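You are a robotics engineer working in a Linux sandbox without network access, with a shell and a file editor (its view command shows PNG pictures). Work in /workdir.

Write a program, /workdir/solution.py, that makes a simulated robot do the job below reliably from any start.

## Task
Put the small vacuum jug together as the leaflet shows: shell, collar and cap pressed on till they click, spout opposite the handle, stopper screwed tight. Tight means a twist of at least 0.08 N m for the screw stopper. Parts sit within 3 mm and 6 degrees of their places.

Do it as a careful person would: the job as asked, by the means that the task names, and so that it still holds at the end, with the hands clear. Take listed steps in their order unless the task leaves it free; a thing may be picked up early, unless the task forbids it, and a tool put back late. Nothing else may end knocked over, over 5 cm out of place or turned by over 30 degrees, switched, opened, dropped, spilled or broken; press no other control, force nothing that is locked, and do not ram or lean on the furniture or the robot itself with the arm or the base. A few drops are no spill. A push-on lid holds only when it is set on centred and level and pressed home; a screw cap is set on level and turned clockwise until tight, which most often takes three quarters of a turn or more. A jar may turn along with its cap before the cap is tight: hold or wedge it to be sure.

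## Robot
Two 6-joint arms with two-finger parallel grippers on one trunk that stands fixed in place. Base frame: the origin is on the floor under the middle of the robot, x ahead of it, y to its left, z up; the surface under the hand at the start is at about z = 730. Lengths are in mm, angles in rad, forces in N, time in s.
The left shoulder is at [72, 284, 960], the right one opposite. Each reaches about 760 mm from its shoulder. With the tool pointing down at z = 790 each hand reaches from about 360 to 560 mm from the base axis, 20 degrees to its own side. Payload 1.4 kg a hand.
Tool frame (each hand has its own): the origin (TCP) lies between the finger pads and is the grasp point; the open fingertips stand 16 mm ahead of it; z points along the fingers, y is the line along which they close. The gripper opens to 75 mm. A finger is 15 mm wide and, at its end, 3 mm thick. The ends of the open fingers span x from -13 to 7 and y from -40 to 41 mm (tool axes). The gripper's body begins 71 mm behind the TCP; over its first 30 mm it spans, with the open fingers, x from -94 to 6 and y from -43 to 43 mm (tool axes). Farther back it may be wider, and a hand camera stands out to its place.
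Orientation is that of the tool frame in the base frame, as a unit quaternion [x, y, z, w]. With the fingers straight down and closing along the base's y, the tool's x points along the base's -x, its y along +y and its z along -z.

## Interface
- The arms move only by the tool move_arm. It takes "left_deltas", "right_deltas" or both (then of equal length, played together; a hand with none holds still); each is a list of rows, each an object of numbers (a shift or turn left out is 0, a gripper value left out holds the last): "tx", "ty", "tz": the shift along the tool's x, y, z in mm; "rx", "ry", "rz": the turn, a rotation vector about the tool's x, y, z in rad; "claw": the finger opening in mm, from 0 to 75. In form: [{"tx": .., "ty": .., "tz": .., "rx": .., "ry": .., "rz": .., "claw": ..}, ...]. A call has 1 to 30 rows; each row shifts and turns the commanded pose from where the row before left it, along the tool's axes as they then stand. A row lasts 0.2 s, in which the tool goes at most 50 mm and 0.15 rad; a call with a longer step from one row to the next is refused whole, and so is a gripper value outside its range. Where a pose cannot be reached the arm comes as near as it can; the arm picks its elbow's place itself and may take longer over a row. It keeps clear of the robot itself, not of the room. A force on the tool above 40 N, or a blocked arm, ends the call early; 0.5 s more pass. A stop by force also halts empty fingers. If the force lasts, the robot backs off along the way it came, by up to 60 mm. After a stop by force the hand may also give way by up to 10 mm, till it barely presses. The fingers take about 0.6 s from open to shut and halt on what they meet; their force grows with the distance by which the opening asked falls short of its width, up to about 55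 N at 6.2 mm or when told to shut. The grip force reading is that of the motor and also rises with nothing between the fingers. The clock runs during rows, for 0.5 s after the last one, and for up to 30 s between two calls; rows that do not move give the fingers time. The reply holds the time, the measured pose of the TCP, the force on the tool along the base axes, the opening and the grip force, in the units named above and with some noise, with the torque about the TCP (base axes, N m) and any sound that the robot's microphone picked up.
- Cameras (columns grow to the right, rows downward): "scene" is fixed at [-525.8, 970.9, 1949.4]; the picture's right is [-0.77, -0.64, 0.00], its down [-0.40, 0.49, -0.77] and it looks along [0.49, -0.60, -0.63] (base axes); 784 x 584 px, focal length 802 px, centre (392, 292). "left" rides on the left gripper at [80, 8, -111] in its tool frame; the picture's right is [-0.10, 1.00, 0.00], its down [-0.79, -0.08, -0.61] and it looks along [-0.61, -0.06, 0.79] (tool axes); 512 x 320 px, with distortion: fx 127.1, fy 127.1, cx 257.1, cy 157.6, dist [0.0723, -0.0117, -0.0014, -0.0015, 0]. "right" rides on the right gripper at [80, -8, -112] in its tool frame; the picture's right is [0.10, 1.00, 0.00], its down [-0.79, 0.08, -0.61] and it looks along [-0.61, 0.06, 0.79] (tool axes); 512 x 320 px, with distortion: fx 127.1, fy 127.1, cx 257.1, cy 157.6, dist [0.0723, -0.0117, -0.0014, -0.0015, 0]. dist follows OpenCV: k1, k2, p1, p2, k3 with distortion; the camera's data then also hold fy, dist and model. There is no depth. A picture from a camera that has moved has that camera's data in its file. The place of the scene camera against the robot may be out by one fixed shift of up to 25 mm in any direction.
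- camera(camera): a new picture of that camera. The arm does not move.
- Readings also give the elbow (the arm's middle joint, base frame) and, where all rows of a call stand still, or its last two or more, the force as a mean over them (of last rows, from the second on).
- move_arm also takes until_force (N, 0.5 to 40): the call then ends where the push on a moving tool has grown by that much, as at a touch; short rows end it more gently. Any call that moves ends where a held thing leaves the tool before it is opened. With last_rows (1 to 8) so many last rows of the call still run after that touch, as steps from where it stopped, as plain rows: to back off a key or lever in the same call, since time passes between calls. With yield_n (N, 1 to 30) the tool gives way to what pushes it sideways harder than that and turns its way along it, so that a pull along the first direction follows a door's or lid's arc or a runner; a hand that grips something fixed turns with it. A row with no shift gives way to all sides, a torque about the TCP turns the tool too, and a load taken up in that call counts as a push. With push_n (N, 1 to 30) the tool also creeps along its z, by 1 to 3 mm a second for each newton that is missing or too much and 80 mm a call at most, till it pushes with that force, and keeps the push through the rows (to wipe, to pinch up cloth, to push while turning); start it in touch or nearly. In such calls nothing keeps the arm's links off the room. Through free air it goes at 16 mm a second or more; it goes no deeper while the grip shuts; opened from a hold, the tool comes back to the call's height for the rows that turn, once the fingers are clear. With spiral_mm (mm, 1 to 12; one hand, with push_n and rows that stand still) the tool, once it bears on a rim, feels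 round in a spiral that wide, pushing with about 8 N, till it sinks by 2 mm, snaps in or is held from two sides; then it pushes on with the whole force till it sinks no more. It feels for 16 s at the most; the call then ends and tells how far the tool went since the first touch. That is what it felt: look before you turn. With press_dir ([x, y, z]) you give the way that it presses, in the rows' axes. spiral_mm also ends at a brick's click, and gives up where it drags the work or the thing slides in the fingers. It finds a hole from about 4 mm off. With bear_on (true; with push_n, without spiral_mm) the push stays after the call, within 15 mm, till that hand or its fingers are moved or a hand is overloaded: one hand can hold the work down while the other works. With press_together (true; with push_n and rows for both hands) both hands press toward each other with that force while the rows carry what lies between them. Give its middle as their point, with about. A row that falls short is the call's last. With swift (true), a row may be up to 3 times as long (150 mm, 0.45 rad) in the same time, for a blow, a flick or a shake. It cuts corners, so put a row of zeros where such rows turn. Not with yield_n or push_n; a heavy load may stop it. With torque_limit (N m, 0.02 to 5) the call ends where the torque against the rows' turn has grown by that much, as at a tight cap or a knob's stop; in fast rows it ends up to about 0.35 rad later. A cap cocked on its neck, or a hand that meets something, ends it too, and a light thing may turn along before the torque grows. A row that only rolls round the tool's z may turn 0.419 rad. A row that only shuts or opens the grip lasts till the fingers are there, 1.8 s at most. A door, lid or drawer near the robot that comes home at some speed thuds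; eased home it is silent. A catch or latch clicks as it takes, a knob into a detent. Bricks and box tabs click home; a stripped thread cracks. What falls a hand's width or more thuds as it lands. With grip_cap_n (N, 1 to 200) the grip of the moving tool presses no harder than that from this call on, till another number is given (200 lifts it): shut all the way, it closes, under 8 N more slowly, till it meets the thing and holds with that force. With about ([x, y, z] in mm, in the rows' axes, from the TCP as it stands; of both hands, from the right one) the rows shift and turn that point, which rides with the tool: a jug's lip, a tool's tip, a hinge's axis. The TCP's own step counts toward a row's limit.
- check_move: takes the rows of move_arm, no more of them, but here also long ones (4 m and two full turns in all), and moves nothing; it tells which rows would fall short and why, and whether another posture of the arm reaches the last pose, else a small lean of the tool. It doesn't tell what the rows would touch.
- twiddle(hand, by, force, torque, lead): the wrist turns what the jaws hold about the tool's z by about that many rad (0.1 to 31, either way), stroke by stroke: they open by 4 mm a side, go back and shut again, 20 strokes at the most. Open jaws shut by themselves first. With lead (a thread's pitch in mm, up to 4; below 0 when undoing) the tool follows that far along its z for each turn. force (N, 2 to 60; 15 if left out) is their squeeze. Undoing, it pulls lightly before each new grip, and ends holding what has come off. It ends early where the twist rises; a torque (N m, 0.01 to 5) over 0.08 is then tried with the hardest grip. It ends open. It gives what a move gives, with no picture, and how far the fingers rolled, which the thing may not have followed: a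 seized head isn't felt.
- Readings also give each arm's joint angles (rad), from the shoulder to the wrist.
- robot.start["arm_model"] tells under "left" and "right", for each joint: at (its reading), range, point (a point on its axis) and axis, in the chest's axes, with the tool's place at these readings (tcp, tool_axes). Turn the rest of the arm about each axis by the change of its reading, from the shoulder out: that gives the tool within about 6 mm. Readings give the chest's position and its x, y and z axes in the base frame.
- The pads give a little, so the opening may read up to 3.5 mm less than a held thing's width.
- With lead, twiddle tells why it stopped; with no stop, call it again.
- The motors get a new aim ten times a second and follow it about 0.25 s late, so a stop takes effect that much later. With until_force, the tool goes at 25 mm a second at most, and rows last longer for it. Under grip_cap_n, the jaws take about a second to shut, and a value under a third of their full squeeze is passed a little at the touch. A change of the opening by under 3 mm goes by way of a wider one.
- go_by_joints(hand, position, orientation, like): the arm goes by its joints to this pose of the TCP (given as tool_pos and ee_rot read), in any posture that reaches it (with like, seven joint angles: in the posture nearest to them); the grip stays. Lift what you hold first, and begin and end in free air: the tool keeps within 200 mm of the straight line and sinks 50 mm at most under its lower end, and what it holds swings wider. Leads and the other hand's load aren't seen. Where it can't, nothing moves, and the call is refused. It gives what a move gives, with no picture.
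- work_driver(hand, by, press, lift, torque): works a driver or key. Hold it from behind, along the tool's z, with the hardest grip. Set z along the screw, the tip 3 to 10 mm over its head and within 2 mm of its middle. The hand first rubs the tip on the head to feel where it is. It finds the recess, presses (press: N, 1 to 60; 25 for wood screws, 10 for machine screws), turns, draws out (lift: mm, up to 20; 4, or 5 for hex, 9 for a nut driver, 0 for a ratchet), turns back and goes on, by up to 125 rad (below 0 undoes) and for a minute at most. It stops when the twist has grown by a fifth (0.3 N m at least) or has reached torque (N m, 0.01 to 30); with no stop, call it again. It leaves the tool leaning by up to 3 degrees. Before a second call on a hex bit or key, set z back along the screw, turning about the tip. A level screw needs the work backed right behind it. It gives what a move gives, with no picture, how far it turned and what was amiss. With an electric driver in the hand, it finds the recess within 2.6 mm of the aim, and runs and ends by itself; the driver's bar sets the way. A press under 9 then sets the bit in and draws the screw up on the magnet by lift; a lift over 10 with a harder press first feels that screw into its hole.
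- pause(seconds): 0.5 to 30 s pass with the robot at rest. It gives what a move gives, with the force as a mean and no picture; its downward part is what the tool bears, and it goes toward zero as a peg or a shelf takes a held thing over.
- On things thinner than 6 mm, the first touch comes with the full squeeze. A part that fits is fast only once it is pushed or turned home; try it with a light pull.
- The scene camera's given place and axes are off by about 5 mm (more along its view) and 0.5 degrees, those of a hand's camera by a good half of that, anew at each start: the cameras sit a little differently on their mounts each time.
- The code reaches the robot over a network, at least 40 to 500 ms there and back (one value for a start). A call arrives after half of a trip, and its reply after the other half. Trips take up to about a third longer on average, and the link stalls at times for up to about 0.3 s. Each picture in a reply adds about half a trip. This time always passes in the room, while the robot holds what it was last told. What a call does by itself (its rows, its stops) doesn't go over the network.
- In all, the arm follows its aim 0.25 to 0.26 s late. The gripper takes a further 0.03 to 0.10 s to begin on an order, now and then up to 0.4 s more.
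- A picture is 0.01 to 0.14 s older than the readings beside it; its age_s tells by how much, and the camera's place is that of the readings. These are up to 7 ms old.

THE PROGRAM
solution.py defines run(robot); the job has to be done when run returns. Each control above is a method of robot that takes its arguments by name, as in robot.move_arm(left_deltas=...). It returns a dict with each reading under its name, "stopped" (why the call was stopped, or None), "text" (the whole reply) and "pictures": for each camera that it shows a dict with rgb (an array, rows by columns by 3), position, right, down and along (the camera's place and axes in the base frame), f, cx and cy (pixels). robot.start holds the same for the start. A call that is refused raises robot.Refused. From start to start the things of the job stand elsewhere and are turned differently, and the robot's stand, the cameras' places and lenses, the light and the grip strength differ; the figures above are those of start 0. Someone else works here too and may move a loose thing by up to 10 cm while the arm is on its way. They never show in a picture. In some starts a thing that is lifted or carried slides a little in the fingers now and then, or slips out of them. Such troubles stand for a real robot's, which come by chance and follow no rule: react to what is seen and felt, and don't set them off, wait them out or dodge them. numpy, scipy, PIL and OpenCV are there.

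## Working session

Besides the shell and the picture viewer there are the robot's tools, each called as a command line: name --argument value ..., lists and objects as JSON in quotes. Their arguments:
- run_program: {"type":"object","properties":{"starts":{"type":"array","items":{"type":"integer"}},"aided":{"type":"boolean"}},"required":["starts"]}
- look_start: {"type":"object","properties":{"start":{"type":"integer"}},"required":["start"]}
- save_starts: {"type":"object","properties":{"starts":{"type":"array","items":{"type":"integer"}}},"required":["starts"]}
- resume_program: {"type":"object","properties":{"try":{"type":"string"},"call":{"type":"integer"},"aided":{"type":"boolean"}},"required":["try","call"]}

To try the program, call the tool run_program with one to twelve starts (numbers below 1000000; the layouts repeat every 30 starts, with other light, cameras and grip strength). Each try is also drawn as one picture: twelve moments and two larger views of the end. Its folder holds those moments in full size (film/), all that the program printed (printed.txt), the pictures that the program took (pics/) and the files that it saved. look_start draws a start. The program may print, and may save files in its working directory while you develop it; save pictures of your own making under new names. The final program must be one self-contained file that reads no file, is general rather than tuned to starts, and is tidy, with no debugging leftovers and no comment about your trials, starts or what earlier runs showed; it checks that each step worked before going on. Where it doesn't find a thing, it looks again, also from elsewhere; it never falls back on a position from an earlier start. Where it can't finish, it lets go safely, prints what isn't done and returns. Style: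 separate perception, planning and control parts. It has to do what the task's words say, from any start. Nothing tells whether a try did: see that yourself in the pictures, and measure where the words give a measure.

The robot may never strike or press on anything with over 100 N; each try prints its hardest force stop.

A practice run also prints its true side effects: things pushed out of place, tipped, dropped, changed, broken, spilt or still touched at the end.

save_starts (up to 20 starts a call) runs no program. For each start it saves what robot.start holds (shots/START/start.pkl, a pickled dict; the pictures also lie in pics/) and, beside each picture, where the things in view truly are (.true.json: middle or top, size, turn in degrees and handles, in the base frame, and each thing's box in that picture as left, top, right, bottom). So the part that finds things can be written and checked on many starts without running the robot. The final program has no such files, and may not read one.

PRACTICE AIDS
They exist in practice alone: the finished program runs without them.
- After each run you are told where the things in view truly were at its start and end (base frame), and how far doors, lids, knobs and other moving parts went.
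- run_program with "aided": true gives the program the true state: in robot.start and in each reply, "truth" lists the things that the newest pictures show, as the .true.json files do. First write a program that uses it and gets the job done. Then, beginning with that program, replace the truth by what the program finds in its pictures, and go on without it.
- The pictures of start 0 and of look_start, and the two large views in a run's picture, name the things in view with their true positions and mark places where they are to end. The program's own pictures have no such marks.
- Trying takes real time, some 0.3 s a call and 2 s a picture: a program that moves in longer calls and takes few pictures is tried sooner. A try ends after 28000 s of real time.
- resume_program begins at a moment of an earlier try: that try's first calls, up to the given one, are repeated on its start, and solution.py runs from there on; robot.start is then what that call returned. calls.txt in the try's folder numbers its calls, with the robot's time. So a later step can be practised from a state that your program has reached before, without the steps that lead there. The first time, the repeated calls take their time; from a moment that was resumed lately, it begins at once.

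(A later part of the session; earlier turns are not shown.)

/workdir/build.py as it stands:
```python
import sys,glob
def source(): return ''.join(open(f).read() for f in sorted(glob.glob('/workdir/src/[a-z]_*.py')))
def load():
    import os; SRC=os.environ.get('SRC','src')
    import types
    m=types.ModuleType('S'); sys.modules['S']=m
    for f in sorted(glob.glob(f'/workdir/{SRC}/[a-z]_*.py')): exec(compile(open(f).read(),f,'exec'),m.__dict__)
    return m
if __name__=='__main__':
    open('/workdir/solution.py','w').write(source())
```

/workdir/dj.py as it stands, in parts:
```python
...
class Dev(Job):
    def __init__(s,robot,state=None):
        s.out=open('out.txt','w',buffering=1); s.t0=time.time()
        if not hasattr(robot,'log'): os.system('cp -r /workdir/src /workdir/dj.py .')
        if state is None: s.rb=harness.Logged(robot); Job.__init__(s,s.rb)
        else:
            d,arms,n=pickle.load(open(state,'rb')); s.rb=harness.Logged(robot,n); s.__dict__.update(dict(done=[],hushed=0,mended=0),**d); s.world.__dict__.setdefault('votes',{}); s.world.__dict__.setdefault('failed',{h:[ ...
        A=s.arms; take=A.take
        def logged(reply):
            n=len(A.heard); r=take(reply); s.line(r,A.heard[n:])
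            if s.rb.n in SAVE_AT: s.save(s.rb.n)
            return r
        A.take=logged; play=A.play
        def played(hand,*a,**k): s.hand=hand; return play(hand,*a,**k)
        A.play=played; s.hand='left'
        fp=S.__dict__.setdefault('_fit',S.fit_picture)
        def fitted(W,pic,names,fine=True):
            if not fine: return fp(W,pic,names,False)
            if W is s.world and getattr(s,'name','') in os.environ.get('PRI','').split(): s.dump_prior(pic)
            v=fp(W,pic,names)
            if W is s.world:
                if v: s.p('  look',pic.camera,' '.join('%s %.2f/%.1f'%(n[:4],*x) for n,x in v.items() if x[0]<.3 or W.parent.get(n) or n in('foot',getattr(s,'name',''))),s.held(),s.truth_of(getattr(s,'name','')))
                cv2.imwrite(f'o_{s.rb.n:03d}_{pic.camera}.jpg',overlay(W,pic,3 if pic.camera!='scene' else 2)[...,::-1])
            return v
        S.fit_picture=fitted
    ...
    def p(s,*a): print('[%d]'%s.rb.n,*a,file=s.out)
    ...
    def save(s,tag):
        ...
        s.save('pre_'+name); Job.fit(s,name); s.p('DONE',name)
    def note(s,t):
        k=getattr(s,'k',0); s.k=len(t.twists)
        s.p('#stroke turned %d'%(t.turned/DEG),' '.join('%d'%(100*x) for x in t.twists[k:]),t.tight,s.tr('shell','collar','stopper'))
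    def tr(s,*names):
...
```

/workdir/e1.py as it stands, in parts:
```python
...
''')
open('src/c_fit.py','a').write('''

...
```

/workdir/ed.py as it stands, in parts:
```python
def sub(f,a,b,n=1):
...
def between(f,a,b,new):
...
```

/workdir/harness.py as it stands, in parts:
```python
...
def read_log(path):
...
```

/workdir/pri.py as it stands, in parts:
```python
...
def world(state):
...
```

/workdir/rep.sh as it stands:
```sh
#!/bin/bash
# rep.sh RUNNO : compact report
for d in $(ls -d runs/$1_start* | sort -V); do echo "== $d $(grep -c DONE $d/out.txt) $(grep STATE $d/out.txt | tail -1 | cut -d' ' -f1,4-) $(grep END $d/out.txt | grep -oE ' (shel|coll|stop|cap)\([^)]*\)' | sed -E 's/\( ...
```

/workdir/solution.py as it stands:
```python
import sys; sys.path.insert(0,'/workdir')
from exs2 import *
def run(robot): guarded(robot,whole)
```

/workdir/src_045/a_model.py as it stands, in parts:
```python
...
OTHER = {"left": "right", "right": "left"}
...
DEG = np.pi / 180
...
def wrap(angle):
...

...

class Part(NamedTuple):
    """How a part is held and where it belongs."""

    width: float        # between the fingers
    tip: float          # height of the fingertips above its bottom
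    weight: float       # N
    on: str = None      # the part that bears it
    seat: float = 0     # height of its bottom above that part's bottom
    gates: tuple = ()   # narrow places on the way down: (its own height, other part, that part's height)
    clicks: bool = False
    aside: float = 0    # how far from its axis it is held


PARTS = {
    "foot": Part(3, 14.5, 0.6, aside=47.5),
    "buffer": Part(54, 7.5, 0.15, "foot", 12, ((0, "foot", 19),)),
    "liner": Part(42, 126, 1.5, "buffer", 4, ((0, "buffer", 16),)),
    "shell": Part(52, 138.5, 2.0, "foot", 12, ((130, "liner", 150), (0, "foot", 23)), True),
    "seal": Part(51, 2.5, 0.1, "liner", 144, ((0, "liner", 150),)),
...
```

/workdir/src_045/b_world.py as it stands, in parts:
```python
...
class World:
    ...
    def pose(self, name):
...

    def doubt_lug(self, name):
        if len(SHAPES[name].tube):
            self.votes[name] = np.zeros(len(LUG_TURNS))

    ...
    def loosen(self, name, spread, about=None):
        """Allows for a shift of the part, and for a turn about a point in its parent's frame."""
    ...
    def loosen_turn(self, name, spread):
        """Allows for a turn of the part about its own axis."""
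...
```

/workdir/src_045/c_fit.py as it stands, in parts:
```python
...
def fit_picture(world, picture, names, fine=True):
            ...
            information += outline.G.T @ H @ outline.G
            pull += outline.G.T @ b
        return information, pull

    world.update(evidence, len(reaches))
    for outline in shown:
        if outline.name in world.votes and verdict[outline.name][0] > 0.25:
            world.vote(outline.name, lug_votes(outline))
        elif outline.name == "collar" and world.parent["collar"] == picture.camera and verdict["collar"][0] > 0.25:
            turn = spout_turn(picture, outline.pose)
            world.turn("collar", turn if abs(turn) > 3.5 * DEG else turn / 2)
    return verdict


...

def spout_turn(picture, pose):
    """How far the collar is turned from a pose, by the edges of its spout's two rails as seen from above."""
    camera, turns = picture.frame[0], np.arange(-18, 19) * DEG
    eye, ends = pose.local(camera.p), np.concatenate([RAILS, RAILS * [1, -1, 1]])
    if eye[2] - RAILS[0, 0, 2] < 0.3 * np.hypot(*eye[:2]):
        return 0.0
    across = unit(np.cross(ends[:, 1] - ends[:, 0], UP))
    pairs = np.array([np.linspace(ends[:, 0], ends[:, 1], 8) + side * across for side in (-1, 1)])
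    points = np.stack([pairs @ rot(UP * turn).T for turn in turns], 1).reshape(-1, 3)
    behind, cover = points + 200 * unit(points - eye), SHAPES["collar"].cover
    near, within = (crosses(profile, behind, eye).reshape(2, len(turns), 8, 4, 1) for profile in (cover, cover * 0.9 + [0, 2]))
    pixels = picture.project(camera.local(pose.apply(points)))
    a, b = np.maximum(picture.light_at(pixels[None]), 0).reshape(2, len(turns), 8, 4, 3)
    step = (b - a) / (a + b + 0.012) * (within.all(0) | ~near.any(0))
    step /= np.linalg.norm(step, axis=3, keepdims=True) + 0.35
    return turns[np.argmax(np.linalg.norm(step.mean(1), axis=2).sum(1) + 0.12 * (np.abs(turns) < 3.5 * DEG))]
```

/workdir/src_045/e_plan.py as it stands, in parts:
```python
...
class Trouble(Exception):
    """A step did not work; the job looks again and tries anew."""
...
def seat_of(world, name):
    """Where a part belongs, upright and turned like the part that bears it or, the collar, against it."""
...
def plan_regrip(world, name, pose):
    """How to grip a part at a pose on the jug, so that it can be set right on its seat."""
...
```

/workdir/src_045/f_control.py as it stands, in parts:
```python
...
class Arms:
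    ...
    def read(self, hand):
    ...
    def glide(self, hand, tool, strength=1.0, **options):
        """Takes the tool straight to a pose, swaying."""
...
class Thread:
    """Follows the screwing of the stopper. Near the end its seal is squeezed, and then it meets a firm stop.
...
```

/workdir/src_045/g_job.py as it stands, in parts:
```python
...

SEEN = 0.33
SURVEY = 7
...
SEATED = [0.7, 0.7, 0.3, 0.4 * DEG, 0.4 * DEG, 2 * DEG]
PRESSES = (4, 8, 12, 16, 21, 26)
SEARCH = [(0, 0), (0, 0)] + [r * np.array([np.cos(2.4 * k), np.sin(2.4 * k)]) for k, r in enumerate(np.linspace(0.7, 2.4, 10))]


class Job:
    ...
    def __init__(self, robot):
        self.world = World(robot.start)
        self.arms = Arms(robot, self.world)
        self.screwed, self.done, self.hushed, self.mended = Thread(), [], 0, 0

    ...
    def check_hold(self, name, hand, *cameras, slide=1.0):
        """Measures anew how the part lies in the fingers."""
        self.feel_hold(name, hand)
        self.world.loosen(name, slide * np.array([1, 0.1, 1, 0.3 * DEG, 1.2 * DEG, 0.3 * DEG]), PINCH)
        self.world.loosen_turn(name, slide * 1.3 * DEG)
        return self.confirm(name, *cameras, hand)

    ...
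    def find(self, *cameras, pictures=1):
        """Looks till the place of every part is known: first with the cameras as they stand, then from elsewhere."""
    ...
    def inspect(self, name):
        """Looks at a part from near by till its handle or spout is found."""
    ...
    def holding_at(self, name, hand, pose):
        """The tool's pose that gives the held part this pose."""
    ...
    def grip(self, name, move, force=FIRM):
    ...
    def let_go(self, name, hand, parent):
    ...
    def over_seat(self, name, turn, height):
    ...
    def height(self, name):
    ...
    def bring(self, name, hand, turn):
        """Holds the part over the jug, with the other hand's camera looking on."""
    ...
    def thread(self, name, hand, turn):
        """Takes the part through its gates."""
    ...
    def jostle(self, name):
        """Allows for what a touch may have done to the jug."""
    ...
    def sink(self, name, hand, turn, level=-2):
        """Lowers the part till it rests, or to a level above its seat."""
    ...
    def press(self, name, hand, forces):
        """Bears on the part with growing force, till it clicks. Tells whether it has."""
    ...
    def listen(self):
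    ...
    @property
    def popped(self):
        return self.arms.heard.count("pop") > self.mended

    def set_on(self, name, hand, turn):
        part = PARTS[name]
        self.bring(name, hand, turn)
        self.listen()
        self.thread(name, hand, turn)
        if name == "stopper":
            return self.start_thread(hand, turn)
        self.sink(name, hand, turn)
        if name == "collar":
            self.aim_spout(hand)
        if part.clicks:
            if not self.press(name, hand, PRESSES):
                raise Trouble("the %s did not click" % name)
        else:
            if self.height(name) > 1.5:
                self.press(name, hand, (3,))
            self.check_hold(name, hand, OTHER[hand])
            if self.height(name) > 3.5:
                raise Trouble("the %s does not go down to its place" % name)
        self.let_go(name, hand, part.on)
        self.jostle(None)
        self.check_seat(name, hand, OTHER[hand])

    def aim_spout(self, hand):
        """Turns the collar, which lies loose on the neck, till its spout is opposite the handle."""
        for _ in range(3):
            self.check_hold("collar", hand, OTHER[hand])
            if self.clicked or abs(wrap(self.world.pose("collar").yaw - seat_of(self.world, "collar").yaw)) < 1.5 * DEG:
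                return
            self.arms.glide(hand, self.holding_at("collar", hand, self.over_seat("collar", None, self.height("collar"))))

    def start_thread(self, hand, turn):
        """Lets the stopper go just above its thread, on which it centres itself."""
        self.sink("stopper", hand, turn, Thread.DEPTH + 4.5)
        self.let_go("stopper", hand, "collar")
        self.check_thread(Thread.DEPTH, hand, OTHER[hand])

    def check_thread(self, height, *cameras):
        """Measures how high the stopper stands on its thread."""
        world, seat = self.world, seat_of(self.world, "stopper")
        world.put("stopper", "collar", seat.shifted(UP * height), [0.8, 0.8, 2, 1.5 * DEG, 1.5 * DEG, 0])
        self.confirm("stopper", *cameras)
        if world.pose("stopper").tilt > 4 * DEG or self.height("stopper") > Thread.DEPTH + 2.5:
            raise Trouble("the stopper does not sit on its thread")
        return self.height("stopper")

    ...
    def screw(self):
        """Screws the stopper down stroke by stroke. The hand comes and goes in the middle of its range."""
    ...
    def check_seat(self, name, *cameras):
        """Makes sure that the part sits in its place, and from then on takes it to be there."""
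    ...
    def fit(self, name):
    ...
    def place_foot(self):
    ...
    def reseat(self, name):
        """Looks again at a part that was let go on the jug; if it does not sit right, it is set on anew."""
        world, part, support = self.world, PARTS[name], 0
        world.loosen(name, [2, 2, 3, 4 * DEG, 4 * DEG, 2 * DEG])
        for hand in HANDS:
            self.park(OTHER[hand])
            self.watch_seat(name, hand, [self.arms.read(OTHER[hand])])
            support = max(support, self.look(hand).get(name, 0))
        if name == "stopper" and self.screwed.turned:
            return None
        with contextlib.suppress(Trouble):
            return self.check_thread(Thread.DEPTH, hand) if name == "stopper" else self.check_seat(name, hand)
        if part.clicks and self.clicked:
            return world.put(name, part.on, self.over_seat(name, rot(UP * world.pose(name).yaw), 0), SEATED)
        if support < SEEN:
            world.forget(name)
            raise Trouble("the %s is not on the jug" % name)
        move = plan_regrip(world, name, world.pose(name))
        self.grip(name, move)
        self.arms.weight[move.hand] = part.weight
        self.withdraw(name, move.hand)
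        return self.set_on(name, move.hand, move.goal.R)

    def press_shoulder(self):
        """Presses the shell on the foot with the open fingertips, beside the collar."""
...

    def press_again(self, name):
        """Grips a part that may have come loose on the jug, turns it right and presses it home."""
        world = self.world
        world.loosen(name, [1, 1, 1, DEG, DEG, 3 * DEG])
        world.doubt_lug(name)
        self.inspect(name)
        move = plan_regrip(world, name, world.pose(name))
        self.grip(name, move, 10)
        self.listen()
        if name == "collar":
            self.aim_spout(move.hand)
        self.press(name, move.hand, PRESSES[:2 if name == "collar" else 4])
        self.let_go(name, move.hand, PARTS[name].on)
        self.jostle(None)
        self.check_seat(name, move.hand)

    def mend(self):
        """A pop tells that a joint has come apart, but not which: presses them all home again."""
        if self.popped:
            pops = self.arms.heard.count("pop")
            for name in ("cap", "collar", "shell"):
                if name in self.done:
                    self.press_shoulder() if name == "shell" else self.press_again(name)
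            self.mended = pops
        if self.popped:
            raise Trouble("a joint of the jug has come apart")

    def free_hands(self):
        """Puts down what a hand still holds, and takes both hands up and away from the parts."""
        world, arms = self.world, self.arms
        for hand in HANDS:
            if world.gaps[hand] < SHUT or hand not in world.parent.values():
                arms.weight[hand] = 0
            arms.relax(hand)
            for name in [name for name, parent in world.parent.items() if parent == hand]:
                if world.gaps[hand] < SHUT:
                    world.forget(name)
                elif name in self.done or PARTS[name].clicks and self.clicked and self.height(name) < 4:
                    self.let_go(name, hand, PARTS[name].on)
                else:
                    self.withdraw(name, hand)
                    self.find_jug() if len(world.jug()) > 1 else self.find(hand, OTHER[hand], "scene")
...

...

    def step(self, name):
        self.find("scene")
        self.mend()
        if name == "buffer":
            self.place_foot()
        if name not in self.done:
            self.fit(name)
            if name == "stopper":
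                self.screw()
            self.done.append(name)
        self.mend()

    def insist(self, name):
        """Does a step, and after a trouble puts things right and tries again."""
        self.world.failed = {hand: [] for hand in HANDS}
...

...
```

```bash
cd /workdir && grep -h -o "HEARD.*" runs/0[34]*/out.txt | sort | uniq -c | sort -rn; grep -n "HEARD" runs/044_start149/out.txt | sed -E 's/off.*HEARD//' | cut -c1-100; grep -n "HEARD" runs/045_start155/out.txt | sed -E 's/off.*HEARD//' | cut -c1-100
```

```text
    117 HEARD ['snap']
     15 HEARD ['pop']
      2 HEARD ['snap', 'pop']
      1 HEARD ['thud']
      1 HEARD ['snap, pop']
164:[154] step/press/sway l   ['snap']
294:[271] sink/glide/sway r   ['snap']
382:[352] stroke/settle/sway l   ['pop']
383:[353] stroke/settle/sway l   ['pop']
386:[356] screw/stroke/fingers l   ['snap']
408:[373] stroke/settle/sway l   ['pop']
417:[380] insist/recover/free_hands l   ['snap']
478:[432] stroke/settle/sway l   ['pop']
483:[437] screw/stroke/fingers l   ['snap']
502:[451] insist/step/screw l   ['pop']
510:[459] screw/stroke/fingers l   ['snap']
950:[888] step/screw/stroke l   ['pop']
951:[889] step/screw/stroke l   ['snap']
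958:[896] step/screw/stroke l   ['pop']
959:[897] step/screw/stroke l   ['snap']
986:[923] press_again/grip/line r   ['snap']
989:[926] grip/settle/sway r   ['pop']
1030:[965] press_shoulder/press/sway r   ['snap']
1144:[1077] press_again/press/sway l   ['pop']
1159:[1092] press_shoulder/glide/sway r   ['snap']
1191:[1124] press_again/press/sway r   ['pop']
1203:[1136] press_shoulder/glide/sway r   ['snap']
1234:[1167] press_again/press/sway l   ['pop']
166:[151] step/press/sway l   ['snap']
267:[245] step/press/sway l   ['snap', 'pop']
303:[280] press_shoulder/glide/sway l   ['snap']
606:[568] step/press/sway l   ['snap', 'pop']
678:[637] press_again/grip/fingers l   ['snap']
```

```bash
cd /workdir && for f in runs/0{3,4}*_start*/out.txt; do grep -H -E "do not hold|fingers" $f | grep -iE "trouble" | head -3 | sed -E 's/runs\///; s/\/out.txt//' | cut -c1-140; done; python - <<'E'
import glob
from harness import read_log
n=0
for r in ['045_start155','045_start151','044_start149','045_start153']:
    L=read_log(f'runs/{r}/log.pk')
    for i,(k,a,rep) in enumerate(L):
        if isinstance(rep,dict) and 'heard' in rep.get('text','') and k!='move_arm': print(r,i,k,[l for l in rep['text'].splitlines() if 'heard' in l])
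    print([ (k,rep['text'][:300]) for k,a,rep in L if k=='camera'][0])
    del L
E
```

```text
035_start11:[27] trouble the fingers do not hold the buffer
035_start11:[28] TROUBLE the fingers do not hold the buffer  buff(290,310 z730-746 y71 t0)
040_start106:[302] trouble the fingers do not hold the stopper  stop(240,17 z730-757 y171 t0)
040_start106:[344] trouble the fingers do not hold the stopper  stop(240,17 z730-757 y171 t0)
040_start106:[372] trouble the fingers do not hold the stopper  stop(240,17 z730-757 y171 t0)
044_start149:[356] trouble the fingers do not hold the stopper  stop(431,35 z915-942 y49 t0)
044_start149:[378] trouble the fingers do not hold the stopper  stop(428,42 z914-948 y51 t6)
044_start149:[437] trouble the fingers do not hold the stopper  stop(429,37 z915-942 y53 t0)
('camera', 'taken')
('camera', 'taken')
('camera', 'taken')
('camera', 'taken')
```

```bash
cd /workdir && for f in runs/0{3,4}*_start*/out.txt; do case $f in *149*|*150*|*106*) continue;; esac; grep -H -iE "^\[[0-9]+\] trouble" $f | head -3 | sed -E 's/runs\///; s/\/out.txt//' | cut -c1-150; done | head -70; grep -B3 -A1 "trouble" runs/045_start151/out.txt | head -12 | cut -c1-200
```

```text
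033_start0:[23] trouble the buffer is not where it should be
033_start0:[24] TROUBLE the buffer is not where it should be  buff(243,-129 z730-746 y104 t0)
033_start15:[543] TROUBLE the stopper does not get tight  stop(346,-6 z909-936 y-92 t0)
033_start2:[58] trouble the left arm was stopped on its way
033_start2:[58] TROUBLE the left arm was stopped on its way  line(410,159 z730-880 y-150 t0)
035_start0:[180] trouble the collar is not where it should be
035_start11:[27] trouble the fingers do not hold the buffer
035_start11:[28] TROUBLE the fingers do not hold the buffer  buff(290,310 z730-746 y71 t0)
035_start12:[62] trouble the buffer does not sit in its place
035_start12:[63] TROUBLE the buffer does not sit in its place  buff(245,243 z741-764 y150 t6)
035_start3:[202] trouble the collar did not click
035_start3:[202] TROUBLE the collar did not click  coll(434,111 z876-917 y136 t0)
035_start4:[128] trouble the seal is not where it should be
035_start5:[128] trouble the left arm was stopped on its way
035_start5:[128] TROUBLE the left arm was stopped on its way  shel(641,368 z681-856 y44 t94)
035_start7:[236] trouble the stopper is not where it should be
035_start8:[114] trouble the shell is not where it should be
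035_start9:[32] trouble the right arm was stopped on its way
035_start9:[32] TROUBLE the right arm was stopped on its way  buff(392,88 z764-783 y-157 t2)
040_start103:[38] TROUBLE cannot find the liner 
040_start104:[253] trouble the infuser is not where it should be  infu(448,-276 z730-810 y-177 t0)
040_start108:[491] trouble the stopper is not where it should be  stop(527,177 z909-936 y-81 t0)
040_start109:[241] trouble stopped in row 9 (right hand): the held thing left the tool; the commanded pose is now the measured one  infu(570,-32 z730-
040_start111:[165] trouble no free way for the left arm  seal(219,338 z730-740 y154 t0)
040_start111:[179] trouble no free way for the left arm  seal(219,338 z730-740 y154 t0)
040_start111:[193] trouble no free way for the left arm  seal(219,338 z730-740 y154 t0)
040_start112:[20] trouble the foot is not where it should be  buff(638,-24 z730-746 y-18 t0)
040_start112:[42] trouble stopped in row 7 (right hand): the held thing left the tool; the commanded pose is now the measured one  buff(638,-24 z730-7
040_start112:[61] trouble stopped in row 5 (right hand): the held thing left the tool; the commanded pose is now the measured one  buff(638,-24 z730-7
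040_start96:[262] trouble no arm can bring the stopper to its place  stop(740,-96 z730-757 y158 t0)
040_start96:[274] trouble no arm can bring the stopper to its place  stop(740,-96 z730-757 y158 t0)
040_start96:[285] trouble no arm can bring the stopper to its place  stop(740,-96 z730-757 y158 t0)
044_start126:[51] trouble the hand does not get to the buffer  buff(635,248 z730-746 y-25 t0)
044_start136:[95] trouble the shell is not where it should be  shel(404,327 z730-878 y174 t0)
044_start138:[294] trouble stopped in row 7 (right hand): the held thing left the tool; the commanded pose is now the measured one  infu(505,-260 z730
045_start151:[99] trouble the shell is not where it should be  shel(418,282 z730-878 y-130 t0)
045_start151:[444] trouble stopped in row 12 (right hand): the held thing left the tool; the commanded pose is now the measured one  cap(452,-188 z730
045_start151:[561] trouble the cap does not go on the stopper  cap(322,46 z936-951 y138 t180)
045_start153:[249] trouble stopped in row 6 (left hand): the held thing left the tool; the commanded pose is now the measured one  stop(411,-211 z730-
045_start155:[100] trouble the shell is not where it should be  shel(528,327 z730-878 y116 t0)
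045_start155:[596] trouble it is not clear which way the collar is turned  cap(397,202 z926-941 y-49 t0)
045_start158:[122] trouble a pose is out of the left arm's reach  shel(517,42 z900-1057 y-33 t3)
045_start159:[452] trouble stopped in row 7 (right hand): the held thing left the tool; the commanded pose is now the measured one  cap(405,-382 z730-
[97] take/grip/fingers l [321.1 46.9 935.1] F [-0.6 -0.6 -2.3] gap 74.6  
[98] grip/go/travel l [364.8 324.5 917.8] F [4.8 -0.4 1.3] gap 74.6  
[99]   look left foot 0.80/0.7 line 0.77/0.7 shel 0.00/1.0  | true [418.0 282.0] z730-878 t0 err [-41.0 60.1 0.1] yaw -130 err 4.3
[99] trouble the shell is not where it should be  shel(418,282 z730-878 y-130 t0)
[99] STATE t99 t=322 cpu=43 rss=351
--
[442] go/park/travel l [266.9 488.2 1092.9] F [3.3 1.3 3.4] gap 75.0  
[443] bring/go/travel r [376.9 -91.5 963.8] F [-0.3 0.7 1.8] gap 22.4 STOP stopped in row 12 (right hand): the held thing left the tool; the commanded pose is now the measured one HEARD ['thud']
[444] go/travel/take_over r [379.6 -90.4 964.3] F [1.9 0.7 -1.3] gap 0.0  
[444] trouble stopped in row 12 (right hand): the held thing left the tool; the commanded pose is now the measured one  cap(452,-188 z730-745 y86 t180)
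[444] STATE t444 t=1539 cpu=114 rss=351
--
```

```bash
cd /workdir && cat ed.py && cp stub.py solution.py && python - <<'E'
from ed import *
import re
def cut(f,a,b):
    s=open(f).read(); i=s.index(a); j=s.index(b,i) if b else len(s); open(f,'w').write(s[:i]+s[j:])
def rep(f,a,b):
    s=open(f).read(); assert s.count(a)==1,(s.count(a),a); open(f,'w').write(s.replace(a,b))
cut('src/a_model.py','\nRAILS =','\n\nclass Part')
cut('src/c_fit.py','\n\ndef spout_turn',None)
cut('src/c_fit.py','        elif outline.name == "collar" and world.parent','    return verdict')
G='src/g_job.py'
rep(G,'SEEN = 0.33','SEEN = 0.22')
rep(G,'self.screwed, self.done, self.hushed, self.mended = Thread(), [], 0, 0','self.screwed, self.set, self.done, self.hushed = Thread(), [], [], 0')
rep(G,'''        self.world.loosen_turn(name, slide * 1.3 * DEG)
''','''        if name == "shell":
            self.world.loosen_turn(name, slide * 1.3 * DEG)
''')
rep(G,'''    def popped(self):
        return self.arms.heard.count("pop") > self.mended
''','''    def gaping(self):
        """Whether a joint that should hold by now has not clicked, or has popped apart since."""
        return sum(PARTS[name].clicks for name in self.set) > self.arms.heard.count("snap") - self.arms.heard.count("pop")
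''')
rep(G,'''        self.sink(name, hand, turn)
        if name == "collar":
            self.aim_spout(hand)
        if part.clicks:
''','''        self.sink(name, hand, turn, 4 if name == "collar" else -2)
        if name == "collar":
            self.check_hold(name, hand, OTHER[hand]) if False else None
        elif part.clicks:
''')
E
grep -n "popped\|self.done" src/g_job.py dj.py
```

```text
def sub(f,a,b,n=1):
    f='/workdir/src/'+{'a':'a_model','b':'b_world','c':'c_fit','d':'d_find','e':'e_plan','f':'f_control','g':'g_job'}[f]+'.py' if len(f)==1 else f
    s=open(f).read(); assert s.count(a)>=1,(f,a); assert n==0 or s.count(a)==n,(f,a,s.count(a)); open(f,'w').write(s.replace(a,b))
def between(f,a,b,new):
    f='/workdir/src/'+{'a':'a_model','b':'b_world','c':'c_fit','d':'d_find','e':'e_plan','f':'f_control','g':'g_job'}[f]+'.py' if len(f)==1 else f
    s=open(f).read(); assert s.count(a)==1,(a,s.count(a)); i=s.index(a); j=s.index(b,i+1) if b else len(s); open(f,'w').write(s[:i]+new+s[j:])
src/g_job.py:23:        self.screwed, self.set, self.done, self.hushed = Thread(), [], [], 0
src/g_job.py:307:        """Whether a joint that should hold by now has not clicked, or has popped apart since."""
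src/g_job.py:362:        while azimuth > azimuths[-1] + 0.5 * DEG and thread.grip < grip + 3 and not (thread.tight or self.popped):
src/g_job.py:391:        while not (thread.tight or self.popped):
src/g_job.py:503:        if self.popped:
src/g_job.py:506:                if name in self.done:
src/g_job.py:509:        if self.popped:
src/g_job.py:522:                elif name in self.done or PARTS[name].clicks and self.clicked and self.height(name) < 4:
src/g_job.py:554:        if name not in self.done:
src/g_job.py:558:            self.done.append(name)
```

```bash
cd /workdir && python - <<'E'
from ed import *
between('g','    def set_on(self, name, hand, turn):','    def check_thread(','''    def set_on(self, name, hand, turn):
        """Takes the held part to its place. Stopper and collar are only laid on, and centre themselves."""
        self.bring(name, hand, turn)
        self.listen()
        self.thread(name, hand, turn)
        if name in LAID_ON:
            self.sink(name, hand, turn, LAID_ON[name])
        else:
            self.push_home(name, hand, turn)
        self.let_go(name, hand, PARTS[name].on)
        self.jostle(None)
        self.check_set(name, hand, OTHER[hand])

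    def push_home(self, name, hand, turn):
        self.sink(name, hand, turn)
        if PARTS[name].clicks:
            if not self.press(name, hand, PRESSES):
                raise Trouble("the %s did not click" % name)
        else:
            if self.height(name) > 1.5:
                self.press(name, hand, (3,))
            self.check_hold(name, hand, OTHER[hand])
            if self.height(name) > 3.5:
                raise Trouble("the %s does not go down to its place" % name)

    def check_set(self, name, *cameras):
        return self.check_thread(Thread.DEPTH, *cameras) if name == "stopper" else self.check_seat(name, *cameras)

    def spout_error(self):
        return abs(wrap(self.world.pose("collar").yaw - seat_of(self.world, "collar").yaw))

    def aim_spout(self, hand):
        """Turns the held collar, which lies loose on the neck, till its spout is opposite the handle."""
        for _ in range(3):
            if self.spout_error() > 1.2 * DEG and not self.clicked:
                self.arms.glide(hand, self.holding_at("collar", hand, self.over_seat("collar", None, 2)))

''')
sub('g','PRESSES = (4, 8, 12, 16, 21, 26)\n','PRESSES = (4, 8, 12, 16, 21, 26)\nLAID_ON = {"collar": 4, "stopper": Thread.DEPTH + 4.5}  # height above the seat at which the fingers let go\n')
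sub('g','self.set, self.done','self.fitted, self.done')
sub('g','for name in self.set)','for name in self.fitted)')
sub('g','(thread.tight or self.popped)','(thread.tight or self.gaping)',2)
sub('g','return self.check_thread(Thread.DEPTH, hand) if name == "stopper" else self.check_seat(name, hand)','return self.check_set(name, hand)')
between('g','    def press_again(self, name):','    def free_hands(','''    def fasten(self, name):
        """Grips a part that lies on the jug, turns it right and presses it home."""
        world = self.world
        world.loosen(name, [1, 1, 1, DEG, DEG, 6 * DEG])
        world.doubt_lug(name)
        self.inspect(name)
        move = plan_regrip(world, name, world.pose(name))
        self.grip(name, move, 15)
        self.listen()
        if name == "collar":
            self.aim_spout(move.hand)
        self.press(name, move.hand, PRESSES[:4])
        self.let_go(name, move.hand, PARTS[name].on)
        self.jostle(None)
        self.check_seat(name, move.hand)

    def close_joints(self):
        """The clicks and pops tell whether a joint is open, but not which: presses one after the other home."""
        for name in ("collar", "shell", "cap"):
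            if name in self.fitted and self.gaping:
                self.press_shoulder() if name == "shell" else self.fasten(name)
        if self.gaping:
            raise Trouble("a joint of the jug is not fast")

''')
sub('g','elif name in self.done or PARTS','elif name in self.fitted or PARTS')
between('g','    def step(self, name):','    def insist(','''    def step(self, name):
        self.find("scene")
        self.close_joints()
        if name == "buffer":
            self.place_foot()
        if name not in self.fitted:
            self.fit(name)
            if name == "stopper":
                self.screw()
            self.fitted.append(name)
        self.close_joints()
        self.done.append(name)

''')
sub('dj.py','dict(done=[],hushed=0,mended=0)','dict(done=[],hushed=0,fitted=list(d.get("done",[])))')
E
sed -n 290,312p src/g_job.py; grep -n "def fit\b\|def fit(" -A12 src/g_job.py | head -30; tail -c 300 src/c_fit.py; grep -n "class Part" -B4 src/a_model.py
```

```text
        """Bears on the part with growing force, till it clicks. Tells whether it has."""
        arms, q = self.arms, self.arms.read(hand)
        per_newton = arms.strain(hand, self.world.pose(name).p, -UP)
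        with contextlib.suppress(Trouble):
            for before, force in zip((0,) + forces, forces):
                if not self.clicked:
                    arms.sway(hand, [q + per_newton * before, q + per_newton * force], 2, strength=1.1)
        return self.clicked

    def listen(self):
        self.hushed = len(self.arms.heard)

    @property
    def clicked(self):
        return "snap" in self.arms.heard[self.hushed:]

    @property
    def gaping(self):
        """Whether a joint that should hold by now has not clicked, or has popped apart since."""
        return sum(PARTS[name].clicks for name in self.fitted) > self.arms.heard.count("snap") - self.arms.heard.count("pop")

    def set_on(self, name, hand, turn):
        """Takes the held part to its place. Stopper and collar are only laid on, and centre themselves."""
414:    def fit(self, name):
415-        if name in self.world.jug():
416-            return self.reseat(name)
417-        for needed in (name, "collar") if name == "shell" else (name,):
418-            self.inspect(needed)
419-        for _ in range(3):
420-            move, last = plan_move(self.world, name)
421-            self.take(name, move)
422-            if last:
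423-                return self.set_on(name, move.hand, move.goal.R)
424-            self.put_down(name, move.hand, move.goal)
425-        raise Trouble("the %s cannot be brought to the jug" % name)
426-
spout."""
    votes = np.zeros(len(LUG_TURNS))
    for k, turn in enumerate(LUG_TURNS):
        lug = Outline(outline.picture, outline.name, outline.pose @ Pose(R=rot(UP * turn)), body=False, lug=True)
        if len(lug.points):
            votes[k] = (lug.darkness() - 0.12).sum()
    return votes
287-        (0, 0, 0, 0), (30, 0, 0.8, 0.6), (30, 10.8, 1, 0.8), (20, 15, 0.7, 0.4), (0, 15, 0, 0)]),
288-}
289-
290-
291:class Part(NamedTuple):
```

```bash
cd /workdir && sed -n '/^\[58[5-9]\]/,/^\[597\]/p' runs/045_start155/out.txt | cut -c1-150 | grep -E "look|trouble"; ls runs/045_start155/o_5[89]*; python - <<'E'
import cv2,glob,numpy as np
fs=sorted(glob.glob('runs/045_start155/o_59[0-6]*'))[-3:]
cv2.imwrite('v/a.png',np.hstack([cv2.resize(cv2.imread(f),None,fx=.45,fy=.45,interpolation=cv2.INTER_AREA) for f in fs]))
E
```

```text
[590]   look left coll 0.99/0.3 cap 0.69/1.0 stop 0.00/0.1 shel 0.76/0.4  off[0.1 -0.4 -3.0] lean[-0.3 1.1] | true [397.0 202.0] z926-941 t0 err [0.7 
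[592]   look left coll 0.73/0.3 cap 0.79/1.0 shel 0.50/0.4  off[0.2 -0.4 0.1] lean[-0.7 0.2] | true [397.0 202.0] z926-941 t0 err [0.1 1.2 0.9]
[594]   look left coll 0.82/0.3 cap 0.80/1.0 shel 0.64/0.3  off[0.2 -0.8 0.1] lean[-0.4 0.5] | true [397.0 202.0] z926-941 t0 err [0.5 0.9 0.4]
[596]   look left coll 0.73/0.3 cap 0.81/1.0 shel 0.58/0.4  off[0.2 -0.7 0.1] lean[-0.3 0.4] | true [397.0 202.0] z926-941 t0 err [0.9 1.0 0.9]
[596] trouble it is not clear which way the collar is turned  cap(397,202 z926-941 y-49 t0)
runs/045_start155/o_580_left.jpg
runs/045_start155/o_590_left.jpg
runs/045_start155/o_592_left.jpg
runs/045_start155/o_594_left.jpg
runs/045_start155/o_596_left.jpg
```

View /workdir/v/a.png

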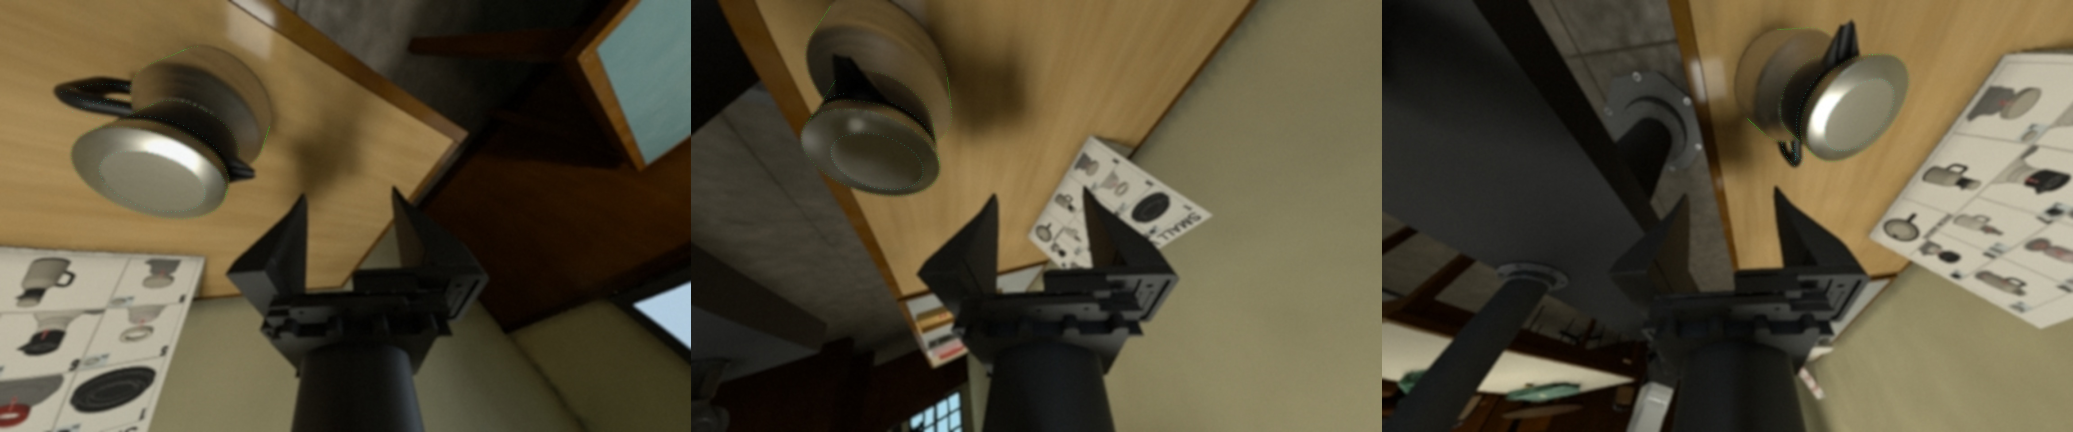

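```bash
cd /workdir && python - <<'E'
from ed import *
sub('b','''    def doubt_lug(self, name):
        if len(SHAPES[name].tube):
            self.votes[name] = np.zeros(len(LUG_TURNS))''','''    def doubt_lug(self, name, within=np.inf):
        if len(SHAPES[name].tube):
            self.votes[name] = np.where(np.abs(wrap(LUG_TURNS)) < within, 0, -np.inf)''')
sub('g','''        world.doubt_lug(name)
        self.inspect(name)
        move = plan_regrip''','''        world.doubt_lug(name, 50 * DEG)
        self.inspect(name)
        move = plan_regrip''')
sub('g','for name in ("collar", "shell", "cap"):','for name in ("cap", "collar", "shell"):')
sub('dj.py',"    def note(s,t):","""    def fasten(s,name):
        s.name=name; s.save('fasten_'+name); Job.fasten(s,name); s.p('#fastened',name,'%.1f'%(s.spout_error()/DEG),s.tr('shell','collar'))
    def note(s,t):""")
E
sed -i "s/grep -E \"TROUBLE|/grep -E \"#fastened|TROUBLE|/" rep.sh
OMP_NUM_THREADS=1 python -c "
import build; S=build.load(); print('ok')"; rm -rf src_046; cp -r src src_046
```

```text
ok
```

run_program --starts '[163,164,165,166,167,168,169,170,171,172,173,174]' --aided true

```text
start 163: the program ran to its end; ended at 1176 s after 499 calls; force stops 0; side effects: none; picture: runs/046_start163/film.png
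truly, at the start (base frame, mm): jug foot middle [449.0, 149.0, 741.0], turned -117.0 degrees; buffer ring middle [288.0, 234.0, 738.0], turned 65.0 degrees; silvered liner middle [594.0, 307.0, 805.0], turned -160.0 degrees; sealing ring middle [608.0, -232.0, 735.0], turned -179.0 degrees; tea infuser middle [317.0, 128.0, 770.0], turned 3.0 degrees; steel shell middle [425.0, 341.0, 804.0], turned 73.0 degrees; pouring collar middle [436.0, -62.0, 750.0], turned -134.0 degrees; screw stopper middle [488.0, -295.0, 743.0], turned -139.0 degrees; steel cap middle [354.0, -284.0, 737.0], turned 85.0 degrees
truly, at the end (base frame, mm): jug foot middle [449.0, 148.0, 741.0], turned -119.0 degrees; steel shell middle [433.0, 164.0, 816.0], turned -45.0 degrees; pouring collar middle [455.0, 142.0, 897.0], turned -43.0 degrees; screw stopper middle [449.0, 148.0, 923.0], turned 78.0 degrees; steel cap middle [449.0, 148.0, 934.0], turned 128.0 degrees
Trouble with the shell: a pose is out of the left arm's reach
Trouble with the cap: stopped in row 13 (right hand): the held thing left the tool; the commanded pose is now the measured one

start 164: the program ran to its end; ended at 1431 s after 609 calls; force stops 0; side effects: none; picture: runs/046_start164/film.png
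truly, at the start (base frame, mm): jug foot middle [477.0, 4.0, 741.0], turned 86.0 degrees; buffer ring middle [352.0, 194.0, 738.0], turned 19.0 degrees; silvered liner middle [633.0, -7.0, 805.0], turned 74.0 degrees; sealing ring middle [390.0, -290.0, 735.0], turned -56.0 degrees; tea infuser middle [464.0, -344.0, 770.0], turned -179.0 degrees; steel shell middle [550.0, 169.0, 804.0], turned -83.0 degrees; pouring collar middle [536.0, -187.0, 750.0], turned 61.0 degrees; screw stopper middle [427.0, -111.0, 743.0], turned 74.0 degrees; steel cap middle [728.0, -327.0, 737.0], turned 91.0 degrees
truly, at the end (base frame, mm): jug foot middle [478.0, 5.0, 741.0], turned 84.0 degrees; steel shell middle [484.0, 26.0, 816.0], turned -104.0 degrees; pouring collar middle [476.0, -4.0, 897.0], turned -104.0 degrees; screw stopper middle [478.0, 5.0, 923.0], turned -104.0 degrees; steel cap middle [478.0, 5.0, 934.0], turned 125.0 degrees
Trouble with the seal: the hand does not get to the seal

start 165: the program ran to its end; ended at 1148 s after 457 calls; force stops 0; side effects: none; picture: runs/046_start165/film.png
truly, at the start (base frame, mm): jug foot middle [450.0, 54.0, 741.0], turned 164.0 degrees; buffer ring middle [347.0, 182.0, 738.0], turned 100.0 degrees; silvered liner middle [493.0, -194.0, 805.0], turned -150.0 degrees; sealing ring middle [632.0, -313.0, 735.0], turned 31.0 degrees; tea infuser middle [365.0, -243.0, 770.0], turned 163.0 degrees; steel shell middle [495.0, 376.0, 804.0], turned -26.0 degrees; pouring collar middle [358.0, -157.0, 750.0], turned 75.0 degrees; screw stopper middle [395.0, -430.0, 743.0], turned -17.0 degrees; steel cap middle [363.0, -330.0, 737.0], turned 174.0 degrees
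truly, at the end (base frame, mm): jug foot middle [344.0, -10.0, 741.0], turned 126.0 degrees; steel shell middle [326.0, 4.0, 816.0], turned -39.0 degrees; pouring collar middle [350.0, -15.0, 897.0], turned -40.0 degrees; screw stopper middle [344.0, -10.0, 923.0], turned -162.0 degrees; steel cap middle [344.0, -10.0, 934.0], turned -129.0 degrees

start 166: the program ran to its end; ended at 814 s after 374 calls; force stops 0; side effects: none; picture: runs/046_start166/film.png
truly, at the start (base frame, mm): jug foot middle [357.0, 55.0, 741.0], turned 158.0 degrees; buffer ring middle [234.0, 101.0, 738.0], turned -158.0 degrees; silvered liner middle [565.0, 338.0, 805.0], turned -164.0 degrees; sealing ring middle [354.0, 190.0, 735.0], turned -30.0 degrees; tea infuser middle [508.0, 152.0, 770.0], turned 140.0 degrees; steel shell middle [363.0, 407.0, 804.0], turned 170.0 degrees; pouring collar middle [423.0, -209.0, 750.0], turned -28.0 degrees; screw stopper middle [240.0, 18.0, 743.0], turned 171.0 degrees; steel cap middle [548.0, -73.0, 737.0], turned -5.0 degrees; leaflet middle [718.0, 38.0, 863.0], turned -91.0 degrees
truly, at the end (base frame, mm): jug foot middle [357.0, 55.0, 741.0], turned 159.0 degrees; tea infuser middle [356.0, 56.0, 890.0], turned 111.0 degrees; steel shell middle [346.0, 36.0, 816.0], turned 60.0 degrees; pouring collar middle [361.0, 63.0, 897.0], turned 61.0 degrees; screw stopper middle [240.0, 18.0, 743.0], turned 171.0 degrees; steel cap middle [548.0, -73.0, 737.0], turned -5.0 degrees
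Trouble with the stopper: no arm can bring the stopper to its place
Trouble with the stopper: no arm can bring the stopper to its place
Trouble with the stopper: no arm can bring the stopper to its place
Trouble with the stopper: no arm can bring the stopper to its place
Trouble with the stopper: no arm can bring the stopper to its place
Trouble with the stopper: no arm can bring the stopper to its place
Trouble with the stopper: no arm can bring the stopper to its place
Trouble with the stopper: no arm can bring the stopper to its place

start 167: the program ran to its end; ended at 1085 s after 452 calls; force stops 0; side effects: none; picture: runs/046_start167/film.png
truly, at the start (base frame, mm): jug foot middle [378.0, 50.0, 741.0], turned 75.0 degrees; buffer ring middle [313.0, -68.0, 738.0], turned 69.0 degrees; silvered liner middle [557.0, 173.0, 805.0], turned -64.0 degrees; sealing ring middle [500.0, -139.0, 735.0], turned -28.0 degrees; tea infuser middle [464.0, -215.0, 770.0], turned -99.0 degrees; steel shell middle [427.0, 382.0, 804.0], turned 10.0 degrees; pouring collar middle [350.0, -206.0, 750.0], turned 24.0 degrees; screw stopper middle [536.0, 66.0, 743.0], turned -127.0 degrees; steel cap middle [345.0, -339.0, 737.0], turned -126.0 degrees
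truly, at the end (base frame, mm): jug foot middle [378.0, 50.0, 741.0], turned 74.0 degrees; steel shell middle [356.0, 45.0, 816.0], turned 13.0 degrees; pouring collar middle [386.0, 52.0, 897.0], turned 14.0 degrees; screw stopper middle [378.0, 50.0, 923.0], turned 38.0 degrees; steel cap middle [378.0, 50.0, 934.0], turned -65.0 degrees

start 168: the program ran to its end; ended at 1439 s after 605 calls; force stops 0; side effects: none; picture: runs/046_start168/film.png
truly, at the start (base frame, mm): jug foot middle [521.0, 191.0, 741.0], turned 145.0 degrees; buffer ring middle [393.0, 152.0, 738.0], turned 111.0 degrees; silvered liner middle [530.0, -3.0, 805.0], turned -108.0 degrees; sealing ring middle [651.0, -61.0, 735.0], turned 128.0 degrees; tea infuser middle [506.0, -260.0, 770.0], turned -38.0 degrees; steel shell middle [463.0, 400.0, 804.0], turned 108.0 degrees; pouring collar middle [332.0, 6.0, 750.0], turned 97.0 degrees; screw stopper middle [610.0, -328.0, 743.0], turned 45.0 degrees; steel cap middle [463.0, -134.0, 737.0], turned 74.0 degrees
truly, at the end (base frame, mm): jug foot middle [520.0, 191.0, 741.0], turned 142.0 degrees; steel shell middle [525.0, 170.0, 816.0], turned 104.0 degrees; pouring collar middle [518.0, 200.0, 897.0], turned 102.0 degrees; screw stopper middle [520.0, 191.0, 923.0], turned -63.0 degrees; steel cap middle [520.0, 191.0, 934.0], turned 103.0 degrees
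Trouble with the liner: the liner is not where it should be

start 169: the program ran to its end; ended at 1084 s after 483 calls; force stops 0; side effects: none; picture: runs/046_start169/film.png
truly, at the start (base frame, mm): jug foot middle [443.0, 251.0, 741.0], turned 103.0 degrees; buffer ring middle [549.0, 113.0, 738.0], turned 154.0 degrees; silvered liner middle [308.0, 159.0, 805.0], turned -110.0 degrees; sealing ring middle [359.0, -164.0, 735.0], turned -82.0 degrees; tea infuser middle [625.0, -118.0, 770.0], turned 68.0 degrees; steel shell middle [584.0, 470.0, 804.0], turned -22.0 degrees; pouring collar middle [469.0, -5.0, 750.0], turned 172.0 degrees; screw stopper middle [366.0, -2.0, 743.0], turned 82.0 degrees; steel cap middle [463.0, -252.0, 737.0], turned -139.0 degrees; leaflet middle [744.0, 154.0, 863.0], turned -83.0 degrees
truly, at the end (base frame, mm): jug foot middle [437.0, 252.0, 741.0], turned 97.0 degrees; steel shell middle [446.0, 273.0, 816.0], turned -112.0 degrees; pouring collar middle [434.0, 244.0, 897.0], turned -114.0 degrees; screw stopper middle [437.0, 252.0, 923.0], turned -64.0 degrees; steel cap middle [437.0, 252.0, 934.0], turned -66.0 degrees

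start 170: the program ran to its end; ended at 1065 s after 431 calls; force stops 0; side effects: none; picture: runs/046_start170/film.png
truly, at the start (base frame, mm): jug foot middle [364.0, 128.0, 741.0], turned 83.0 degrees; buffer ring middle [527.0, 93.0, 738.0], turned -100.0 degrees; silvered liner middle [339.0, 269.0, 805.0], turned 52.0 degrees; sealing ring middle [338.0, -173.0, 735.0], turned 110.0 degrees; tea infuser middle [480.0, -92.0, 770.0], turned -28.0 degrees; steel shell middle [429.0, 451.0, 804.0], turned -28.0 degrees; pouring collar middle [567.0, -38.0, 750.0], turned -75.0 degrees; screw stopper middle [400.0, -5.0, 743.0], turned -83.0 degrees; steel cap middle [581.0, -204.0, 737.0], turned 7.0 degrees
truly, at the end (base frame, mm): jug foot middle [363.0, 130.0, 741.0], turned 81.0 degrees; steel shell middle [355.0, 150.0, 816.0], turned -68.0 degrees; pouring collar middle [366.0, 121.0, 897.0], turned -69.0 degrees; screw stopper middle [363.0, 130.0, 923.0], turned 105.0 degrees; steel cap middle [363.0, 130.0, 934.0], turned 42.0 degrees

start 171: the program ran to its end; ended at 1061 s after 462 calls; force stops 0; side effects: none; picture: runs/046_start171/film.png
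truly, at the start (base frame, mm): jug foot middle [353.0, 71.0, 741.0], turned 51.0 degrees; buffer ring middle [357.0, 328.0, 738.0], turned -50.0 degrees; silvered liner middle [370.0, 210.0, 805.0], turned 83.0 degrees; sealing ring middle [219.0, 338.0, 735.0], turned 154.0 degrees; tea infuser middle [484.0, 219.0, 770.0], turned -125.0 degrees; steel shell middle [481.0, 558.0, 804.0], turned -135.0 degrees; pouring collar middle [502.0, 39.0, 750.0], turned -20.0 degrees; screw stopper middle [331.0, -61.0, 743.0], turned 6.0 degrees; steel cap middle [396.0, -274.0, 737.0], turned 175.0 degrees
truly, at the end (base frame, mm): jug foot middle [352.0, 72.0, 741.0], turned 48.0 degrees; steel shell middle [340.0, 54.0, 816.0], turned 55.0 degrees; pouring collar middle [357.0, 79.0, 897.0], turned 55.0 degrees; screw stopper middle [352.0, 72.0, 923.0], turned -164.0 degrees; steel cap middle [352.0, 72.0, 934.0], turned -134.0 degrees
Trouble with the seal: the seal does not sit in its place

start 172: the program ran to its end; ended at 1583 s after 634 calls; force stops 0; side effects: none; picture: runs/046_start172/film.png
truly, at the start (base frame, mm): jug foot middle [656.0, -193.0, 741.0], turned 100.0 degrees; buffer ring middle [638.0, -24.0, 738.0], turned -18.0 degrees; silvered liner middle [528.0, 64.0, 805.0], turned 133.0 degrees; sealing ring middle [425.0, -1.0, 735.0], turned 103.0 degrees; tea infuser middle [530.0, -363.0, 770.0], turned 51.0 degrees; steel shell middle [481.0, 395.0, 804.0], turned 178.0 degrees; pouring collar middle [521.0, -73.0, 750.0], turned -50.0 degrees; screw stopper middle [391.0, -200.0, 743.0], turned 52.0 degrees; steel cap middle [422.0, -301.0, 737.0], turned -174.0 degrees
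truly, at the end (base frame, mm): jug foot middle [440.0, 212.0, 741.0], turned 133.0 degrees; steel shell middle [461.0, 205.0, 816.0], turned 161.0 degrees; pouring collar middle [432.0, 215.0, 897.0], turned 160.0 degrees; screw stopper middle [440.0, 212.0, 923.0], turned -92.0 degrees; steel cap middle [440.0, 212.0, 934.0], turned -97.0 degrees
Trouble with the shell: the shell is not where it should be
Trouble with the shell: the shell is not where it should be
Trouble with the infuser: stopped in row 10 (right hand): the held thing left the tool; the commanded pose is now the measured one

start 173: the program ran to its end; ended at 1158 s after 487 calls; force stops 0; side effects: none; picture: runs/046_start173/film.png
truly, at the start (base frame, mm): jug foot middle [350.0, -53.0, 741.0], turned -58.0 degrees; buffer ring middle [380.0, 239.0, 738.0], turned 98.0 degrees; silvered liner middle [586.0, -140.0, 805.0], turned 172.0 degrees; sealing ring middle [376.0, -218.0, 735.0], turned -94.0 degrees; tea infuser middle [272.0, -280.0, 770.0], turned 95.0 degrees; steel shell middle [586.0, 124.0, 804.0], turned -26.0 degrees; pouring collar middle [622.0, -18.0, 750.0], turned 158.0 degrees; screw stopper middle [488.0, -67.0, 743.0], turned -92.0 degrees; steel cap middle [420.0, -333.0, 737.0], turned 114.0 degrees
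truly, at the end (base frame, mm): jug foot middle [344.0, -54.0, 741.0], turned -67.0 degrees; steel shell middle [331.0, -36.0, 816.0], turned -55.0 degrees; pouring collar middle [349.0, -61.0, 897.0], turned -56.0 degrees; screw stopper middle [344.0, -54.0, 923.0], turned 77.0 degrees; steel cap middle [344.0, -54.0, 934.0], turned 160.0 degrees
Trouble with the infuser: the infuser is not where it should be

start 174: the program ran to its end; ended at 1284 s after 506 calls; force stops 0; side effects: none; picture: runs/046_start174/film.png
truly, at the start (base frame, mm): jug foot middle [331.0, 263.0, 741.0], turned -96.0 degrees; buffer ring middle [498.0, 194.0, 738.0], turned 45.0 degrees; silvered liner middle [521.0, 76.0, 805.0], turned -150.0 degrees; sealing ring middle [295.0, 32.0, 735.0], turned 53.0 degrees; tea infuser middle [407.0, 164.0, 770.0], turned 8.0 degrees; steel shell middle [445.0, 467.0, 804.0], turned 85.0 degrees; pouring collar middle [565.0, -107.0, 750.0], turned -3.0 degrees; screw stopper middle [397.0, -1.0, 743.0], turned 110.0 degrees; steel cap middle [303.0, -197.0, 737.0], turned 58.0 degrees
truly, at the end (base frame, mm): jug foot middle [330.0, 264.0, 741.0], turned -100.0 degrees; steel shell middle [313.0, 250.0, 816.0], turned 40.0 degrees; pouring collar middle [337.0, 270.0, 897.0], turned 41.0 degrees; screw stopper middle [330.0, 264.0, 923.0], turned -37.0 degrees; steel cap middle [330.0, 264.0, 934.0], turned 121.0 degrees
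Trouble with the buffer: the buffer does not sit in its place
```

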